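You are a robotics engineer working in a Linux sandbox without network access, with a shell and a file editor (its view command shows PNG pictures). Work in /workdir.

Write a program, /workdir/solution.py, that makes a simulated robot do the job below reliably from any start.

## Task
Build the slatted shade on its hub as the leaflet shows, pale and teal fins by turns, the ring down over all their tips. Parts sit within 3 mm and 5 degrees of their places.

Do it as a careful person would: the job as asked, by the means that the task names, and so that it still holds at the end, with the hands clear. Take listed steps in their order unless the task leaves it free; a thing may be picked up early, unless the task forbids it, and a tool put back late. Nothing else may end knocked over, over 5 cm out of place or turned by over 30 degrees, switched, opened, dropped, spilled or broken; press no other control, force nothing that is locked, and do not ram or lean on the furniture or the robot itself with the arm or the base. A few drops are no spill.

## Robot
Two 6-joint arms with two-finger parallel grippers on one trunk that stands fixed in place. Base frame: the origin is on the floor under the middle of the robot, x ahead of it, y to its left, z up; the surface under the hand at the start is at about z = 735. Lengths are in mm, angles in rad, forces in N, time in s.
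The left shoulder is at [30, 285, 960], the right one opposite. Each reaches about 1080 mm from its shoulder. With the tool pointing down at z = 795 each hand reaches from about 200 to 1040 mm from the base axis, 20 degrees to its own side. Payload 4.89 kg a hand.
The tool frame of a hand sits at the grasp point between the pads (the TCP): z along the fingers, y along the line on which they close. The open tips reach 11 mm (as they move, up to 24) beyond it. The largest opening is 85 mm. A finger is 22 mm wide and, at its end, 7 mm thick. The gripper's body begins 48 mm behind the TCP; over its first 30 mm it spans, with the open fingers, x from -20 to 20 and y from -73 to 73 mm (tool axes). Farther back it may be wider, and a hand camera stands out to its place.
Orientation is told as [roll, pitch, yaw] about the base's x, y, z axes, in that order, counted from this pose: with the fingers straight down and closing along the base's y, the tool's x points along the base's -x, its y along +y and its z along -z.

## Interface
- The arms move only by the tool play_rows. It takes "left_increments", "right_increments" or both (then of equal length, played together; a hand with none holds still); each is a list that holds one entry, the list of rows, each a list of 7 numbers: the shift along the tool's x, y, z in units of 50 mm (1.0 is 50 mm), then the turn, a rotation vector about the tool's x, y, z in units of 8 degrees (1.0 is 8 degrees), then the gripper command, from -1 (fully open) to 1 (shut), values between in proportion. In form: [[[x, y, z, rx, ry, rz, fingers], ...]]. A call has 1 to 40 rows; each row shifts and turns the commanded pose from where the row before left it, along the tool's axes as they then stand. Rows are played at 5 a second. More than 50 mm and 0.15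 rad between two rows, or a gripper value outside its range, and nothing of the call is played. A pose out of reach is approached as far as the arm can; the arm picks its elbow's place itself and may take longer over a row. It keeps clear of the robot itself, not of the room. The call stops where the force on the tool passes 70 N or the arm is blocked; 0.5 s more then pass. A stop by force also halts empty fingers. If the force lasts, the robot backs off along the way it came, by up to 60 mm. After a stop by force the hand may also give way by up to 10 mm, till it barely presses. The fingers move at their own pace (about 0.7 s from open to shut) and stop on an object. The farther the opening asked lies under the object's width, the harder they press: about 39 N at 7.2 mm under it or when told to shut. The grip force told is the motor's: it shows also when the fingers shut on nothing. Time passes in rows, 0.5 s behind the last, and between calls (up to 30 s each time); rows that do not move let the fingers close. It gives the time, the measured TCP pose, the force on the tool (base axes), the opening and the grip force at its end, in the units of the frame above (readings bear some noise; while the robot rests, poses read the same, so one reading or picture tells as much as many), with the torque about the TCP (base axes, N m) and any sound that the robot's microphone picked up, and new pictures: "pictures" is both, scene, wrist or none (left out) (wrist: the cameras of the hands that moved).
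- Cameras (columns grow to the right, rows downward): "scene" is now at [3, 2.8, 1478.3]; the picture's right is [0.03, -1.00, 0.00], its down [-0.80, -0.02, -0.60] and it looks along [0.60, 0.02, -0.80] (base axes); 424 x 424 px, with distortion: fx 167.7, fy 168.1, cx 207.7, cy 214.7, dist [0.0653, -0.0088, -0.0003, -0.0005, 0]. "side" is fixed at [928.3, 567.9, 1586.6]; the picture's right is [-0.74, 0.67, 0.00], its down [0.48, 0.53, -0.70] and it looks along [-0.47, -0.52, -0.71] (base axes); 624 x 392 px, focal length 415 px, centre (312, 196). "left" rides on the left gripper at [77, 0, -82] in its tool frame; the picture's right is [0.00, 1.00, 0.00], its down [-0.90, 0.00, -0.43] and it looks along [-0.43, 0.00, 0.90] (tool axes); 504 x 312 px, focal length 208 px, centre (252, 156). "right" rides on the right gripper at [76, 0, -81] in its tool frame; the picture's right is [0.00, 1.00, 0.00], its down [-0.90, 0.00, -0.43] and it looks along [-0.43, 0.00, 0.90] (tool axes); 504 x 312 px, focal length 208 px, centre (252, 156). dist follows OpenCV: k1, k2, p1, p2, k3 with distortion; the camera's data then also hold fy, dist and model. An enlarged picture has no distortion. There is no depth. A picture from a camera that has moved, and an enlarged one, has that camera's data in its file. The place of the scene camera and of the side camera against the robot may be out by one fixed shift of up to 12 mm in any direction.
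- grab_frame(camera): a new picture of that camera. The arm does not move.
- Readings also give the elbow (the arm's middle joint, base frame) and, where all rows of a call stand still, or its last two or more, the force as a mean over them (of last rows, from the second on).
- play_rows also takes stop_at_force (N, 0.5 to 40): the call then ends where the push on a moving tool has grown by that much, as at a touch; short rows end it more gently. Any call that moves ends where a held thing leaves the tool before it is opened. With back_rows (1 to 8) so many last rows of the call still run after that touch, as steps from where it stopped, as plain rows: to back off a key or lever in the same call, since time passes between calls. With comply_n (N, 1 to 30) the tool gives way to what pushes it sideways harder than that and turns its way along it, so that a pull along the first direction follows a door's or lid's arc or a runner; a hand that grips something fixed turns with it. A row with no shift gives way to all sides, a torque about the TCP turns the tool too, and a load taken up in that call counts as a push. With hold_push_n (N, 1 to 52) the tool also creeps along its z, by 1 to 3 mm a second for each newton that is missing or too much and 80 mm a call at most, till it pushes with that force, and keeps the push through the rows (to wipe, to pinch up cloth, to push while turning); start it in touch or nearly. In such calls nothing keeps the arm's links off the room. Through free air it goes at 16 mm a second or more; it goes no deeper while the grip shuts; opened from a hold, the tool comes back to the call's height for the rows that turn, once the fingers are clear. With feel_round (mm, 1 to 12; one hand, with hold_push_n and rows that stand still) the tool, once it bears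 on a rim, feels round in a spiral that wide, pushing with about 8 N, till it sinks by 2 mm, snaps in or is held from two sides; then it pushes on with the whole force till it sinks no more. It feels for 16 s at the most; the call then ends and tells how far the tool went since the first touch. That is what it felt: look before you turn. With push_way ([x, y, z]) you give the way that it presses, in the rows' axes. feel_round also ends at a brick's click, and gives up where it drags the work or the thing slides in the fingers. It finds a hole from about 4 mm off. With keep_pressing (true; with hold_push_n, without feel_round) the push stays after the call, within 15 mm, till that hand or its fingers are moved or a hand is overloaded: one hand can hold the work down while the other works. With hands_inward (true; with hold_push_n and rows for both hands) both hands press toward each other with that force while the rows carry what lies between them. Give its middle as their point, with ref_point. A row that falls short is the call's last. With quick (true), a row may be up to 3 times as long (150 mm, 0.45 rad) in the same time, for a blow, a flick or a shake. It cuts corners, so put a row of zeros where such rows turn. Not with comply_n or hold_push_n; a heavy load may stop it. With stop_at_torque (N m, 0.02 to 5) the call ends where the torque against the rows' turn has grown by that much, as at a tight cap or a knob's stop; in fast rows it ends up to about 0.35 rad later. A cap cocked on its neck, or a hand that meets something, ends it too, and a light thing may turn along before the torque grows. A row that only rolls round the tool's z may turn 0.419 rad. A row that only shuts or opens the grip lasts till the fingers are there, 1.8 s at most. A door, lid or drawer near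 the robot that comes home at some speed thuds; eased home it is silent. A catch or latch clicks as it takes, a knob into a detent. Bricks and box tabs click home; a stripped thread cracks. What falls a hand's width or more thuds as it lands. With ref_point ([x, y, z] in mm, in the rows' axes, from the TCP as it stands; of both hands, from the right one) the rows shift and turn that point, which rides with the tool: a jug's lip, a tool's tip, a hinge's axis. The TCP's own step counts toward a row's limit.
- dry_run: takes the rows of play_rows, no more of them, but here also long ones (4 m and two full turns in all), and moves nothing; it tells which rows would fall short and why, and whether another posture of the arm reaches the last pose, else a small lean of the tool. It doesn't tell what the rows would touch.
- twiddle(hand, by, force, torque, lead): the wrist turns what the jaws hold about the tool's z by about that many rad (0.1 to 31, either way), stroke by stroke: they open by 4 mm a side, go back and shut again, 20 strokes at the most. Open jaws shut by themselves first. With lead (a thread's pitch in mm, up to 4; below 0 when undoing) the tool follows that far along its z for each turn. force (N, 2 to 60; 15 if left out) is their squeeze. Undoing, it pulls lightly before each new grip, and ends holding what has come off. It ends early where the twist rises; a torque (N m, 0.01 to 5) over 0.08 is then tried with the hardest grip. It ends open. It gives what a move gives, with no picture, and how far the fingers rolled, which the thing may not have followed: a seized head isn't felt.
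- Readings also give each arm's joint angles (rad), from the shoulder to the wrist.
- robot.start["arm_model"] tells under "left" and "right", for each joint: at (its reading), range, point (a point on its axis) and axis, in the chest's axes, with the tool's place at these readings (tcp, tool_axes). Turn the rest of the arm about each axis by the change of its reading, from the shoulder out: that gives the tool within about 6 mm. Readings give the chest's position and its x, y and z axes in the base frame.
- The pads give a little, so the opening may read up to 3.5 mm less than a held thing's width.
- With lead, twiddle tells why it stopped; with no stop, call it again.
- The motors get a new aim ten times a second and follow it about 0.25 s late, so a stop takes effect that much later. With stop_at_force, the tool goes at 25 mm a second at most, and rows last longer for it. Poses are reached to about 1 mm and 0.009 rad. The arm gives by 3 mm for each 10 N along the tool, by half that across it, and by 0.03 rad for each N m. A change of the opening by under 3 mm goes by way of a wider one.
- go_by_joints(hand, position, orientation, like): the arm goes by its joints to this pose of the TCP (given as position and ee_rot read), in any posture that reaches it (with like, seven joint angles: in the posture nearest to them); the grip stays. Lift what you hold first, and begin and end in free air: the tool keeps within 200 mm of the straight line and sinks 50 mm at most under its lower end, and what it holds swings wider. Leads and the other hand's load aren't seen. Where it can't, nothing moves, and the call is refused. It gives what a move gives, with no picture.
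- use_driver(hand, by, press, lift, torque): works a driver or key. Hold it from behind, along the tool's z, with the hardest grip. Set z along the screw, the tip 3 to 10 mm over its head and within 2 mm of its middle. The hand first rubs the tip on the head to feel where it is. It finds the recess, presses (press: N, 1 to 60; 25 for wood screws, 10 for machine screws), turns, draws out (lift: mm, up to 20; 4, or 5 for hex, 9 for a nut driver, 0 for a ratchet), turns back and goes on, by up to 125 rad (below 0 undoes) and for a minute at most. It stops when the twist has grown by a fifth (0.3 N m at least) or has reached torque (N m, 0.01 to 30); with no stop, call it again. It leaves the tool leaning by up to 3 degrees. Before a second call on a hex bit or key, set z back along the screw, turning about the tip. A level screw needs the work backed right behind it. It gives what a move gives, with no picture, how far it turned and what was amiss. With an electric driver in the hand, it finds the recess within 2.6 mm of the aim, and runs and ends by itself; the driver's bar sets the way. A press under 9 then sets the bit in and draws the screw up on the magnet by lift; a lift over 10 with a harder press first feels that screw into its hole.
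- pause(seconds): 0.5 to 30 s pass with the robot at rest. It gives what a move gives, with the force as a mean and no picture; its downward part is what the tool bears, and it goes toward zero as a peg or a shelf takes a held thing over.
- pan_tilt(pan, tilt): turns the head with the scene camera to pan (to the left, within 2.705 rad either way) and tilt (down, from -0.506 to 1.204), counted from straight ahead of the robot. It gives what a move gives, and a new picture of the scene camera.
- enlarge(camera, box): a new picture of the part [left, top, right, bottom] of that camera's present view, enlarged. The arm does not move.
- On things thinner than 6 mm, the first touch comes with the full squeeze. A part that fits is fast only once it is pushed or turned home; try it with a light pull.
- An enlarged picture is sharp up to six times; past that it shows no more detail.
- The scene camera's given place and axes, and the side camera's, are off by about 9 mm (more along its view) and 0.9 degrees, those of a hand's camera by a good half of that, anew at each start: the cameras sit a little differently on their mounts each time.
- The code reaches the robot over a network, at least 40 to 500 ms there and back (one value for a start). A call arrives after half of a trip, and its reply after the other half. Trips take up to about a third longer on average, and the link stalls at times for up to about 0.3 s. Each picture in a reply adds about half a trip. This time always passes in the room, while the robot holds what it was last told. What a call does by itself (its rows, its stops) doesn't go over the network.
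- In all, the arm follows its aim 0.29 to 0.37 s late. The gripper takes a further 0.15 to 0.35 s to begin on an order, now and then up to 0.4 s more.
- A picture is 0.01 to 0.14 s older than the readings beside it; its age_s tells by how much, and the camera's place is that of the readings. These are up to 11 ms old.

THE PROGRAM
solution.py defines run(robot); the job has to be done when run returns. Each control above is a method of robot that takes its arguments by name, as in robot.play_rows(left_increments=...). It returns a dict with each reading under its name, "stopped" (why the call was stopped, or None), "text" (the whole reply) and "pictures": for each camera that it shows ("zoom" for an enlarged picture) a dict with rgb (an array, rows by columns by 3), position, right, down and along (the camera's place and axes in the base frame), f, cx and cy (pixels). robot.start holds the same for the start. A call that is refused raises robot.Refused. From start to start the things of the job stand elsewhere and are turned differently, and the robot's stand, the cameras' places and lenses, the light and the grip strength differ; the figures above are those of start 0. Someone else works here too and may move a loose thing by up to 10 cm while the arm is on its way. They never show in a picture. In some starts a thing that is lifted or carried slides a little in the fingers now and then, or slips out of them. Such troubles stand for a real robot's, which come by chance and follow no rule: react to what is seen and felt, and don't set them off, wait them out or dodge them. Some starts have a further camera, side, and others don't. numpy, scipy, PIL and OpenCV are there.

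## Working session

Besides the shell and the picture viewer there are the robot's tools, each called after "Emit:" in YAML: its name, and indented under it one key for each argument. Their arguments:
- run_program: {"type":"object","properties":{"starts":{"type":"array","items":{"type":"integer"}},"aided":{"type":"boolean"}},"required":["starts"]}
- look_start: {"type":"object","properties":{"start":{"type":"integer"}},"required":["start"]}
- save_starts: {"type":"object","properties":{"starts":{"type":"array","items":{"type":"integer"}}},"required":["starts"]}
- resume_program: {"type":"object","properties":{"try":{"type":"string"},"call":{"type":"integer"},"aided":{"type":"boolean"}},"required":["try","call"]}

Start 0 reads:
time: 0.0
left_position: [531.4, 179.1, 1002.0]
left_ee_rot: [0.0, 0.0, 0.0]
left_contact_force: [0.6, 0.2, -0.1]
left_ft_torque: [-0.02, 0.01, 0.05]
left_width: 85.2
left_gripper_force: 0.1
left_joint angles: [0.216, 0.106, 0.0, 1.826, 1.932, 1.571, 0.216]
left_elbow: [102.2, 404.4, 1379.6]
right_position: [685.4, -253.6, 1011.1]
right_ee_rot: [0.0, 0.0, 0.0]
right_contact_force: [0.9, -0.5, 0.2]
right_ft_torque: [0.01, -0.02, 0.0]
right_width: 85.3
right_gripper_force: 0.1
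right_joint angles: [0.051, 0.374, 0.0, 1.463, 1.836, 1.571, 0.051]
right_elbow: [214.5, -405.1, 1355.9]
chest position: [-0.0, -0.1, 960.0]
chest axes: [[1.0, 0.0, 0.0], [0.0, 1.0, 0.0], [0.0, 0.0, 1.0]]
head pan, tilt: [0.031, 0.925]
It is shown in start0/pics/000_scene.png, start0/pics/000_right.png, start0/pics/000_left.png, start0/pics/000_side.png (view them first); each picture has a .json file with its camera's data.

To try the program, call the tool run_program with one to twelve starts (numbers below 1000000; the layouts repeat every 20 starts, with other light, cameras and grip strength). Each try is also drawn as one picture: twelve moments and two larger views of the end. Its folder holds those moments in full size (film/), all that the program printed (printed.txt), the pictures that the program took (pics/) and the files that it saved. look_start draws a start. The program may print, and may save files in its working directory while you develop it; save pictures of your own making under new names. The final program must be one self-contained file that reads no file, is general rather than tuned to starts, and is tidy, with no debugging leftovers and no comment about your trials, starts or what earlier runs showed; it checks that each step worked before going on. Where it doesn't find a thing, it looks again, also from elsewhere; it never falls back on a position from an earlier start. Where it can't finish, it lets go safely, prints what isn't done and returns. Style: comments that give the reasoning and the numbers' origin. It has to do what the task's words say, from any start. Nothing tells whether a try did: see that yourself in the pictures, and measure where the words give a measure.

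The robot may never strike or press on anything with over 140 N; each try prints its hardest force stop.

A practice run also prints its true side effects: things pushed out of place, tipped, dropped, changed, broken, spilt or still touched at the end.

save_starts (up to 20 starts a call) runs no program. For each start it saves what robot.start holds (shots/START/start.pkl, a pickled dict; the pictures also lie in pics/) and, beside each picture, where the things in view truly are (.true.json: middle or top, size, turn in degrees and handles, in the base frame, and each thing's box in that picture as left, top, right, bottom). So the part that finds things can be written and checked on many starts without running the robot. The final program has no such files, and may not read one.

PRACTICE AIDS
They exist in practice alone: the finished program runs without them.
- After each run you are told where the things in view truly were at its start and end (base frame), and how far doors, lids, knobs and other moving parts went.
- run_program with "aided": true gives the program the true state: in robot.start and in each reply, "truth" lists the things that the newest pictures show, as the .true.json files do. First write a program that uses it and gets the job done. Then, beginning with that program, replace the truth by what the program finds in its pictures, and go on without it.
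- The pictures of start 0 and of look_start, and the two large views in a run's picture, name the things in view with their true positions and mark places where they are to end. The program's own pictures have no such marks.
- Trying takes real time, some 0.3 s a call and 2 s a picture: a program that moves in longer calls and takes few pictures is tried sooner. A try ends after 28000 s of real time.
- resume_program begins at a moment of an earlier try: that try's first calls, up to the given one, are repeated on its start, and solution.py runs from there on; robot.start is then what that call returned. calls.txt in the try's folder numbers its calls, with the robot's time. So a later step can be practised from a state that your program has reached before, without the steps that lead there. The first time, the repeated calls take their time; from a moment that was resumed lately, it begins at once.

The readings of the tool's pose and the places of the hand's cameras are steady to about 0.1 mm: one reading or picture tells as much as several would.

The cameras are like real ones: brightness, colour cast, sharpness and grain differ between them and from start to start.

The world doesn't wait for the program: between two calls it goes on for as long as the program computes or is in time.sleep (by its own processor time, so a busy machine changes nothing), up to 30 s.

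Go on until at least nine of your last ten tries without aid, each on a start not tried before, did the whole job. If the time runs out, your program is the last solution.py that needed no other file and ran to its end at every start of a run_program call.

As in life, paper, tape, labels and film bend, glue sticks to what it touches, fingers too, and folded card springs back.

```bash
cd /workdir; ls -laR . | head -50; cat start0/pics/*.json
```

```text
.:
total 16
drwxr-xr-x  4 agent agent 4096 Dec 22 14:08 .
drwxr-xr-x 22 root  root  4096 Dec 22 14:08 ..
drwxr-xr-x  2 agent agent 4096 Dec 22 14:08 pics
drwxr-xr-x  3 agent agent 4096 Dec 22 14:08 start0

./pics:
total 8
drwxr-xr-x 2 agent agent 4096 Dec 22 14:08 .
drwxr-xr-x 4 agent agent 4096 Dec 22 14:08 ..

./start0:
total 12
drwxr-xr-x 3 agent agent 4096 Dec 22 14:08 .
drwxr-xr-x 4 agent agent 4096 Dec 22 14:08 ..
drwxr-xr-x 2 agent agent 4096 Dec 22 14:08 pics

./start0/pics:
total 1116
drwxr-xr-x 2 agent agent   4096 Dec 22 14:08 .
drwxr-xr-x 3 agent agent   4096 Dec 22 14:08 ..
-rw-r--r-- 1 agent agent    193 Jan  1  1970 000_left.json
-rw-r--r-- 1 agent agent 222081 Jan  1  1970 000_left.png
-rw-r--r-- 1 agent agent    195 Jan  1  1970 000_right.json
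-rw-r--r-- 1 agent agent 213797 Jan  1  1970 000_right.png
-rw-r--r-- 1 agent agent    270 Jan  1  1970 000_scene.json
-rw-r--r-- 1 agent agent 264478 Jan  1  1970 000_scene.png
-rw-r--r-- 1 agent agent    195 Jan  1  1970 000_side.json
-rw-r--r-- 1 agent agent 407566 Jan  1  1970 000_side.png
{"position": [454.6, 178.8, 1083.5], "right": [0.0008, 1.0, -0.0021], "down": [0.9033, 0.0002, 0.4291], "along": [0.4291, -0.0022, -0.9033], "f": 207.9, "cx": 252.0, "cy": 156.0, "age_s": 0.03}{"position": [609.0, -254.2, 1092.2], "right": [0.0004, 1.0, -0.0019], "down": [0.9033, 0.0004, 0.4291], "along": [0.4291, -0.0018, -0.9033], "f": 207.9, "cx": 252.0, "cy": 156.0, "age_s": 0.049}{"position": [3.0, 2.8, 1478.3], "right": [0.0311, -0.9995, 0.0], "down": [-0.7986, -0.0248, -0.6013], "along": [0.601, 0.0187, -0.799], "f": 167.7, "cx": 207.7, "cy": 214.7, "fy": 168.1, "dist": [0.0653, -0.0088, -0.0003, -0.0005, 0], "model": "radial", "age_s": 0.046}{"position": [928.3, 567.9, 1586.6], "right": [-0.7444, 0.6677, 0.0], "down": [0.477, 0.5318, -0.6998], "along": [-0.4673, -0.5209, -0.7144], "f": 414.8, "cx": 312.0, "cy": 196.0, "age_s": 0.037}
```

View /workdir/start0/pics/000_scene.png

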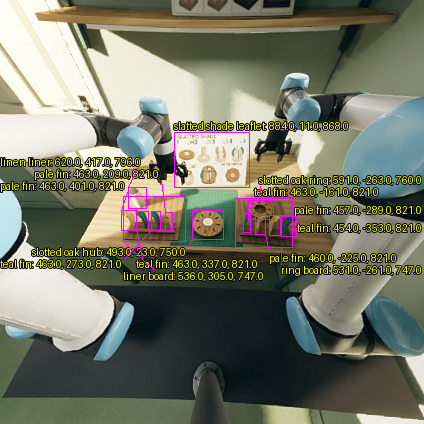

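View /workdir/start0/pics/000_right.png

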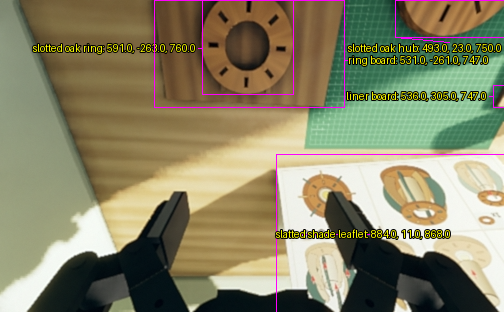

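View /workdir/start0/pics/000_left.png

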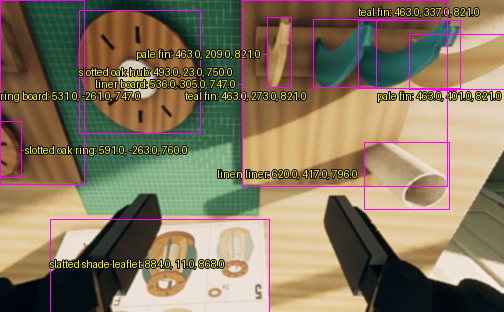

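View /workdir/start0/pics/000_side.png

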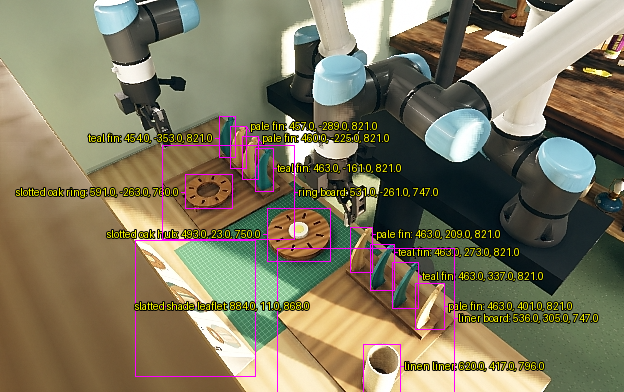

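```bash
cd /workdir; cat > solution.py <<'E'
import numpy as np, cv2
def run(robot):
    print(robot.start.keys())
    print({k:v for k,v in robot.start.items() if k not in('pictures',)})
    r=robot.enlarge(camera='scene',box=[170,125,255,195])
    print(r['text'])
    r=robot.enlarge(camera='scene',box=[185,200,235,250])
    r=robot.enlarge(camera='scene',box=[115,180,195,255])
    r=robot.enlarge(camera='scene',box=[230,185,305,255])
    print({k:(v if k!='rgb' else v.shape) for k,v in r['pictures']['zoom'].items()})
E
nproc; free -g; python3 -c "import cv2,scipy,numpy;print(cv2.__version__,scipy.__version__,numpy.__version__)"; pip list 2>/dev/null
```

```text
2
               total        used        free      shared  buff/cache   available
Mem:               3           0           3           0           0           3
Swap:              0           0           0
4.12.0 1.16.1 2.3.5
```

Emit:
run_program:
  starts: [0]
  aided: true

```text
start 0: the program ran to its end; ended at 1 s after 4 calls; force stops 0; side effects: none; picture: runs/001_start0/film.png
truly, at the start (base frame, mm): slotted oak hub middle [493.0, 23.0, 750.0], turned -10.0 degrees; pale fin middle [463.0, 401.0, 821.0], turned 0.0 degrees; teal fin middle [463.0, 337.0, 821.0], turned 0.0 degrees; pale fin middle [463.0, 209.0, 821.0], turned 0.0 degrees; teal fin middle [463.0, 273.0, 821.0], turned 0.0 degrees; pale fin middle [457.0, -289.0, 821.0], turned -3.0 degrees; teal fin middle [463.0, -161.0, 821.0], turned -3.0 degrees; pale fin middle [460.0, -225.0, 821.0], turned -3.0 degrees; teal fin middle [454.0, -353.0, 821.0], turned -3.0 degrees; linen liner middle [620.0, 417.0, 796.0], turned 163.0 degrees; slotted oak ring middle [591.0, -263.0, 760.0], turned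 -93.0 degrees; liner board middle [536.0, 305.0, 747.0], turned -90.0 degrees; ring board middle [531.0, -261.0, 747.0], turned -93.0 degrees; slatted shade leaflet middle [884.0, 11.0, 868.0], turned -85.0 degrees
truly, at the end (base frame, mm): slotted oak hub middle [493.0, 23.0, 750.0], turned -10.0 degrees; pale fin middle [463.0, 401.0, 821.0], turned 0.0 degrees; teal fin middle [463.0, 337.0, 821.0], turned 0.0 degrees; pale fin middle [463.0, 209.0, 821.0], turned 0.0 degrees; teal fin middle [463.0, 273.0, 821.0], turned 0.0 degrees; pale fin middle [457.0, -289.0, 821.0], turned -3.0 degrees; teal fin middle [463.0, -161.0, 821.0], turned -3.0 degrees; pale fin middle [460.0, -225.0, 821.0], turned -3.0 degrees; teal fin middle [454.0, -353.0, 821.0], turned -3.0 degrees; linen liner middle [620.0, 417.0, 796.0], turned 163.0 degrees; slotted oak ring middle [591.0, -263.0, 760.0], turned -93.0 degrees; liner board middle [536.0, 305.0, 747.0], turned -90.0 degrees; ring board middle [531.0, -261.0, 747.0], turned -93.0 degrees; slatted shade leaflet middle [884.0, 11.0, 868.0], turned -85.0 degrees
]}, {'name': 'linen liner', 'centre': [620.0, 417.0, 796.0], 'size': [59.0, 59.0, 105.0], 'yaw': 163.0, 'tilt': 0, 'foot_top_z': [744.0, 849.0]}, {'name': 'slotted oak ring', 'centre': [591.0, -263.0, 760.0], 'size': [132.0, 132.0, 8.0], 'yaw': -93.0, 'tilt': 0, 'foot_top_z': [756.0, 764.0]}, {'name': 'liner board', 'centre': [536.0, 305.0, 747.0], 'size': [270.0, 290.0, 24.0], 'yaw': -90.0, 'tilt': 0, 'foot_top_z': [735.0, 759.0]}, {'name': 'ring board', 'centre': [531.0, -261.0, 747.0], 'size': [270.0, 290.0, 24.0], 'yaw': -93.0, 'tilt': 0, 'foot_top_z': [735.0, 759.0]}, {'name': 'slatted shade leaflet', 'centre': [884.0, 11.0, 868.0], 'size': [420.0, 193.0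, 265.0], 'yaw': -85.0, 'tilt': 0, 'foot_top_z': [735.0, 1000.0]}], 'arm_model': {'left': {'at': [0.21642, 0.10664, 0.0, 1.82579, 1.93243, 1.57062, 0.21642], 'range': [[-2.96706, 2.96706], [-1.65806, 1.95477], [0.0, 0.0], [0.03491, 2.86234], [-1.15192, 4.76475], [-2.96706, 2.96706], [-3.05433, 3.05433]], 'point': [[60.0, 420.0, 0.0], [30.4, 285.2, 0.0], [30.4, 285.2, 0.0], [102.7, 403.5, 422.6], [460.8, 324.7, 283.9], [433.5, 200.7, 283.9], [531.2, 179.2, 183.9]], 'axis': [[0.0, 0.0, -1.0], [0.2148, 0.9767, 0.0], [0.0, 0.0, 0.0], [0.2148, 0.9767, 0.0], [-0.2148, -0.9767, 0.0], [0.9767, -0.2148, 0.0001], [-0.0001, 0.0001, 1.0]], 'slides': [False, False, False, False, False, False, False], 'tcp': [531.2, 179.2, 41.9], 'tool_axes': [[-1.0, 0.0001, -0.0001], [0.0001, 1.0, -0.0001], [0.0001, -0.0001, -1.0]]}, 'right': {'at': [0.05149, 0.37263, 0.0, 1.46276, 1.83556, 1.5708, 0.05131], 'range': [[-2.96706, 2.96706], [-1.65806, 1.95477], [0.0, 0.0], [0.03491, 2.86234], [-1.15192, 4.76475], [-2.96706, 2.96706], [-3.05433, 3.05433]], 'point': [[60.0, -420.0, 0.0], [52.9, -282.2, 0.0], [52.9, -282.2, 0.0], [214.2, -405.1, 395.8], [592.0, -385.6, 293.3], [585.5, -258.8, 293.3], [685.4, -253.6, 193.3]], 'axis': [[0.0, 0.0, 1.0], [-0.0514, 0.9987, 0.0], [0.0, 0.0, 0.0], [-0.0514, 0.9987, 0.0], [0.0514, -0.9987, 0.0], [-0.9987, -0.0514, 0.0], [0.0, 0.0, -1.0]], 'slides': [False, False, False, False, False, False, False], 'tcp': [685.4, -253.6, 51.2], 'tool_axes': [[-1.0, 0.0, 0.0], [0.0, 1.0, 0.0], [0.0, 0.0, -1.0]]}}}
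5.01 times; it has an f, cx and cy of its own
{'position': array([   3. ,    2.8, 1478.3]), 'right': array([ 0.0311, -0.9995,  0.    ]), 'down': array([-0.7986, -0.0248, -0.6013]), 'along': array([ 0.601 ,  0.0187, -0.799 ]), 'f': 970.1, 'cx': -128.4, 'cy': 181.5, 'age_s': 0.048, 'rgb': (424, 424, 3)}
```

Emit:
save_starts:
  starts: [0,1,2,3,4,5,6,7,8,9,10,11,12,13,14,15,16,17,18,19]

```text
shots/0: start.pkl, pics/000_scene.true.json, pics/000_right.true.json, pics/000_left.true.json, pics/000_side.true.json
shots/1: start.pkl, pics/000_scene.true.json, pics/000_right.true.json, pics/000_left.true.json, pics/000_side.true.json
shots/2: start.pkl, pics/000_scene.true.json, pics/000_right.true.json, pics/000_left.true.json, pics/000_side.true.json
shots/3: start.pkl, pics/000_scene.true.json, pics/000_right.true.json, pics/000_left.true.json, pics/000_side.true.json
shots/4: start.pkl, pics/000_scene.true.json, pics/000_right.true.json, pics/000_left.true.json, pics/000_side.true.json
shots/5: start.pkl, pics/000_scene.true.json, pics/000_right.true.json, pics/000_left.true.json, pics/000_side.true.json
shots/6: start.pkl, pics/000_scene.true.json, pics/000_right.true.json, pics/000_left.true.json, pics/000_side.true.json
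shots/7: start.pkl, pics/000_scene.true.json, pics/000_right.true.json, pics/000_left.true.json, pics/000_side.true.json
shots/8: start.pkl, pics/000_scene.true.json, pics/000_right.true.json, pics/000_left.true.json, pics/000_side.true.json
shots/9: start.pkl, pics/000_scene.true.json, pics/000_right.true.json, pics/000_left.true.json, pics/000_side.true.json
shots/10: start.pkl, pics/000_scene.true.json, pics/000_right.true.json, pics/000_left.true.json, pics/000_side.true.json
shots/11: start.pkl, pics/000_scene.true.json, pics/000_right.true.json, pics/000_left.true.json, pics/000_side.true.json
shots/12: start.pkl, pics/000_scene.true.json, pics/000_right.true.json, pics/000_left.true.json, pics/000_side.true.json
shots/13: start.pkl, pics/000_scene.true.json, pics/000_right.true.json, pics/000_left.true.json, pics/000_side.true.json
shots/14: start.pkl, pics/000_scene.true.json, pics/000_right.true.json, pics/000_left.true.json, pics/000_side.true.json
shots/15: start.pkl, pics/000_scene.true.json, pics/000_right.true.json, pics/000_left.true.json, pics/000_side.true.json
shots/16: start.pkl, pics/000_scene.true.json, pics/000_right.true.json, pics/000_left.true.json, pics/000_side.true.json
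shots/17: start.pkl, pics/000_scene.true.json, pics/000_right.true.json, pics/000_left.true.json, pics/000_side.true.json
shots/18: start.pkl, pics/000_scene.true.json, pics/000_right.true.json, pics/000_left.true.json, pics/000_side.true.json
shots/19: start.pkl, pics/000_scene.true.json, pics/000_right.true.json, pics/000_left.true.json, pics/000_side.true.json
```

```bash
cd /workdir; find runs/001_start0 -type f | head -40; head -c 5000 runs/001_start0/printed.txt; cat shots/0/pics/000_scene.true.json
```

```text
runs/001_start0/film/01_0s.png
runs/001_start0/film/06_1s.png
runs/001_start0/film/03_0s.png
runs/001_start0/film/08_1s.png
runs/001_start0/film/11_1s.png
runs/001_start0/film/02_0s.png
runs/001_start0/film/00_0s.png
runs/001_start0/film/04_0s.png
runs/001_start0/film/07_1s.png
runs/001_start0/film/10_1s.png
runs/001_start0/film/05_0s.png
runs/001_start0/film/09_1s.png
runs/001_start0/calls.txt
runs/001_start0/solution.py
runs/001_start0/printed.txt
runs/001_start0/pics/004_zoom.png
runs/001_start0/pics/000_scene.png
runs/001_start0/pics/003_zoom.json
runs/001_start0/pics/000_left.json
runs/001_start0/pics/000_left.png
runs/001_start0/pics/002_zoom.json
runs/001_start0/pics/000_scene.json
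runs/001_start0/pics/000_right.png
runs/001_start0/pics/001_zoom.png
runs/001_start0/pics/001_zoom.json
runs/001_start0/pics/004_zoom.json
runs/001_start0/pics/000_side.json
runs/001_start0/pics/003_zoom.png
runs/001_start0/pics/002_zoom.png
runs/001_start0/pics/000_right.json
runs/001_start0/pics/000_side.png
runs/001_start0/film.png
dict_keys(['stopped', 'text', 'time', 'left_position', 'left_ee_rot', 'left_contact_force', 'left_ft_torque', 'left_width', 'left_gripper_force', 'left_joint angles', 'left_elbow', 'right_position', 'right_ee_rot', 'right_contact_force', 'right_ft_torque', 'right_width', 'right_gripper_force', 'right_joint angles', 'right_elbow', 'chest position', 'chest axes', 'head pan, tilt', 'truth', 'pictures', 'arm_model'])
{'stopped': None, 'text': 'time: 0.0\nleft_position: [531.4, 179.1, 1002.0]\nleft_ee_rot: [0.0, 0.0, 0.0]\nleft_contact_force: [0.6, 0.2, -0.1]\nleft_ft_torque: [-0.02, 0.01, 0.05]\nleft_width: 85.2\nleft_gripper_force: 0.1\nleft_joint angles: [0.216, 0.106, 0.0, 1.826, 1.932, 1.571, 0.216]\nleft_elbow: [102.2, 404.4, 1379.6]\nright_position: [685.4, -253.6, 1011.1]\nright_ee_rot: [0.0, 0.0, 0.0]\nright_contact_force: [0.9, -0.5, 0.2]\nright_ft_torque: [0.01, -0.02, 0.0]\nright_width: 85.3\nright_gripper_force: 0.1\nright_joint angles: [0.051, 0.374, 0.0, 1.463, 1.836, 1.571, 0.051]\nright_elbow: [214.5, -405.1, 1355.9]\nchest position: [-0.0, -0.1, 960.0]\nchest axes: [[1.0, 0.0, 0.0], [0.0, 1.0, 0.0], [0.0, 0.0, 1.0]]\nhead pan, tilt: [0.031, 0.925]', 'time': 0.0, 'left_position': [531.4, 179.1, 1002.0], 'left_ee_rot': [0.0, 0.0, 0.0], 'left_contact_force': [0.6, 0.2, -0.1], 'left_ft_torque': [-0.02, 0.01, 0.05], 'left_width': 85.2, 'left_gripper_force': 0.1, 'left_joint angles': [0.216, 0.106, 0.0, 1.826, 1.932, 1.571, 0.216], 'left_elbow':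 [102.2, 404.4, 1379.6], 'right_position': [685.4, -253.6, 1011.1], 'right_ee_rot': [0.0, 0.0, 0.0], 'right_contact_force': [0.9, -0.5, 0.2], 'right_ft_torque': [0.01, -0.02, 0.0], 'right_width': 85.3, 'right_gripper_force': 0.1, 'right_joint angles': [0.051, 0.374, 0.0, 1.463, 1.836, 1.571, 0.051], 'right_elbow': [214.5, -405.1, 1355.9], 'chest position': [-0.0, -0.1, 960.0], 'chest axes': [[1.0, 0.0, 0.0], [0.0, 1.0, 0.0], [0.0, 0.0, 1.0]], 'head pan, tilt': [0.031, 0.925], 'truth': [{'name': 'slotted oak hub', 'centre': [493.0, 23.0, 750.0], 'size': [164.0, 164.0, 31.0], 'yaw': -10.0, 'tilt': 0, 'foot_top_z': [735.0, 766.0]}, {'name': 'pale fin', 'centre': [463.0, 401.0, 821.0], 'size': [60.0, 6.0, 150.0], 'yaw': 0.0, 'tilt': 0, 'foot_top_z': [746.0, 896.0]}, {'name': 'teal fin', 'centre': [463.0, 337.0, 821.0], 'size': [60.0, 6.0, 150.0], 'yaw': 0.0, 'tilt': 0, 'foot_top_z': [746.0, 896.0]}, {'name': 'pale fin', 'centre': [463.0, 209.0, 821.0], 'size': [60.0, 6.0, 150.0], 'yaw': 0.0, 'tilt': 0, 'foot_top_z': [746.0, 896.0]}, {'name': 'teal fin', 'centre': [463.0, 273.0, 821.0], 'size': [60.0, 6.0, 150.0], 'yaw': 0.0, 'tilt': 0, 'foot_top_z': [746.0, 896.0]}, {'name': 'pale fin', 'centre': [457.0, -289.0, 821.0], 'size': [60.0, 6.0, 150.0], 'yaw': -3.0, 'tilt': 0, 'foot_top_z': [746.0, 896.0]}, {'name': 'teal fin', 'centre': [463.0, -161.0, 821.0], 'size': [60.0, 6.0, 150.0], 'yaw': -3.0, 'tilt': 0, 'foot_top_z': [746.0, 896.0]}, {'name': 'pale fin', 'centre': [460.0, -225.0, 821.0], 'size': [60.0, 6.0, 150.0], 'yaw': -3.0, 'tilt': 0, 'foot_top_z': [746.0, 896.0]}, {'name': 'teal fin', 'centre': [454.0, -353.0, 821.0], 'size': [60.0, 6.0, 150.0], 'yaw': -3.0, 'tilt': 0, 'foot_top_z': [746.0, 896.0]}, {'name': 'linen liner', 'centre': [620.0, 417.0, 796.0], 'size': [59.0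, 59.0, 105.0], 'yaw': 163.0, 'tilt': 0, 'foot_top_z': [744.0, 849.0]}, {'name': 'slotted oak ring', 'centre': [591.0, -263.0, 760.0], 'size': [132.0, 132.0, 8.0], 'yaw': -93.0, 'tilt': 0, 'foot_top_z': [756.0, 764.0]}, {'name': 'liner board', 'centre': [536.0, 305.0, 747.0], 'size': [270.0, 290.0, 24.0], 'yaw': -90.0, 'tilt': 0, 'foot_top_z': [735.0, 759.0]}, {'name': 'ring board', 'centre': [531.0, -261.0, 747.0], 'size': [270.0, 290.0, 24.0], 'yaw': -93.0, 'tilt': 0, 'foot_top_z': [735.0, 759.0]}, {'name': 'slatted shade leaflet', 'centre': [884.0, 11.0, 868.0], 'size': [420.0, 193.0, 265.0], 'yaw': -85.0, 'tilt': 0, 'foot_top_z': [735.0, 1000.0]}], 'arm_model': {'left': {'at': [0.21642, 0.10664, 0.0, 1.82579, 1.93243, 1.57062, 0.21642], 'range': [[-2.96706, 2.96706], [-1.65806, 1.95477], [0.0, 0.0], [0.03491, 2.86234], [-1.15192, 4.76475], [-2.96706, 2.96706], [-3.05433, 3.05433]], 'point': [[60.0, 420.0, 0.0], [30.4, 285.2, 0.0], [30.4, 285.2, 0.0], [102.7, 403.5, 422.6], [460.8, 324.7, 283.9], [433.5, 200.7, 283.9], [531.2, 179.2, 183.9]], 'axis': [[0.0, 0.0, -1.0], [0.2148, 0.9767, 0.0], [0.0, 0.0, 0.0], [0.2148, 0.9767, 0.0], [-0.2148, -0.9767, 0.0], [0.9767, -0.2148, 0.0001], [-0.0001, 0.0001, 1.0]], 'slides': [False, False, False, False, False, False, False], 'tcp': [531.2, 179.2, 41.9], 'tool_axes': [[-1.0, 0.0001, -0.0001], [0.0001, 1.0, -0.0001], [0.0001, -0.0001, -1.0]]}, 'right': {'at': [0.05149, 0.37263, 0.0, 1.46276, 1.83556, 1.5708, 0.05131], 'range': [[-2.96706, 2.96706], [-1.65806, 1.95477], [0.0, 0.0], [0.03491, 2.86234], [-1.15192, 4.76475], [-2.96706, 2.96706], [-3.05433, 3.05433]], 'point': [[60.0, -420.0, 0.0], [52.9, -282.2, 0.0], [52.9, -282.2, 0.0], [214.2, -405.1,{"time_s": 0.0, "things": [{"name": "slotted oak hub", "centre": [493.0, 23.0, 750.0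], "size": [164.0, 164.0, 31.0], "yaw": -10.0, "tilt": 0, "foot_top_z": [735.0, 766.0], "box": [192, 210, 223, 239]}, {"name": "pale fin", "centre": [463.0, 401.0, 821.0], "size": [60.0, 6.0, 150.0], "yaw": 0.0, "tilt": 0, "foot_top_z": [746.0, 896.0], "box": [121, 210, 136, 230]}, {"name": "teal fin", "centre": [463.0, 337.0, 821.0], "size": [60.0, 6.0, 150.0], "yaw": 0.0, "tilt": 0, "foot_top_z": [746.0, 896.0], "box": [136, 211, 148, 229]}, {"name": "pale fin", "centre": [463.0, 209.0, 821.0], "size": [60.0, 6.0, 150.0], "yaw": 0.0, "tilt": 0, "foot_top_z": [746.0, 896.0], "box": [165, 212, 172, 230]}, {"name": "teal fin", "centre": [463.0, 273.0, 821.0], "size": [60.0, 6.0, 150.0], "yaw": 0.0, "tilt": 0, "foot_top_z": [746.0, 896.0], "box": [151, 211, 160, 230]}, {"name": "pale fin", "centre": [457.0, -289.0, 821.0], "size": [60.0, 6.0, 150.0], "yaw": -3.0, "tilt": 0, "foot_top_z": [746.0, 896.0], "box": [269, 215, 280, 235]}, {"name": "teal fin", "centre": [463.0, -161.0, 821.0], "size": [60.0, 6.0, 150.0], "yaw": -3.0, "tilt": 0, "foot_top_z": [746.0, 896.0], "box": [243, 214, 250, 232]}, {"name": "pale fin", "centre": [460.0, -225.0, 821.0], "size": [60.0, 6.0, 150.0], "yaw": -3.0, "tilt": 0, "foot_top_z": [746.0, 896.0], "box": [255, 215, 265, 234]}, {"name": "teal fin", "centre": [454.0, -353.0, 821.0], "size": [60.0, 6.0, 150.0], "yaw": -3.0, "tilt": 0, "foot_top_z": [746.0, 896.0], "box": [281, 216, 296, 236]}, {"name": "linen liner", "centre": [620.0, 417.0, 796.0], "size": [59.0, 59.0, 105.0], "yaw": 163.0, "tilt": 0, "foot_top_z": [744.0, 849.0], "box": [128, 187, 146, 208]}, {"name": "slotted oak ring", "centre": [591.0, -263.0, 760.0], "size": [132.0, 132.0, 8.0], "yaw": -93.0, "tilt": 0, "foot_top_z": [756.0, 764.0], "box": [248, 200, 273, 219]}, {"name":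 "liner board", "centre": [536.0, 305.0, 747.0], "size": [270.0, 290.0, 24.0], "yaw": -90.0, "tilt": 0, "foot_top_z": [735.0, 759.0], "box": [123, 196, 185, 241]}, {"name": "ring board", "centre": [531.0, -261.0, 747.0], "size": [270.0, 290.0, 24.0], "yaw": -93.0, "tilt": 0, "foot_top_z": [735.0, 759.0], "box": [235, 198, 292, 247]}, {"name": "slatted shade leaflet", "centre": [884.0, 11.0, 868.0], "size": [420.0, 193.0, 265.0], "yaw": -85.0, "tilt": 0, "foot_top_z": [735.0, 1000.0], "box": [174, 132, 249, 187]}]}
```

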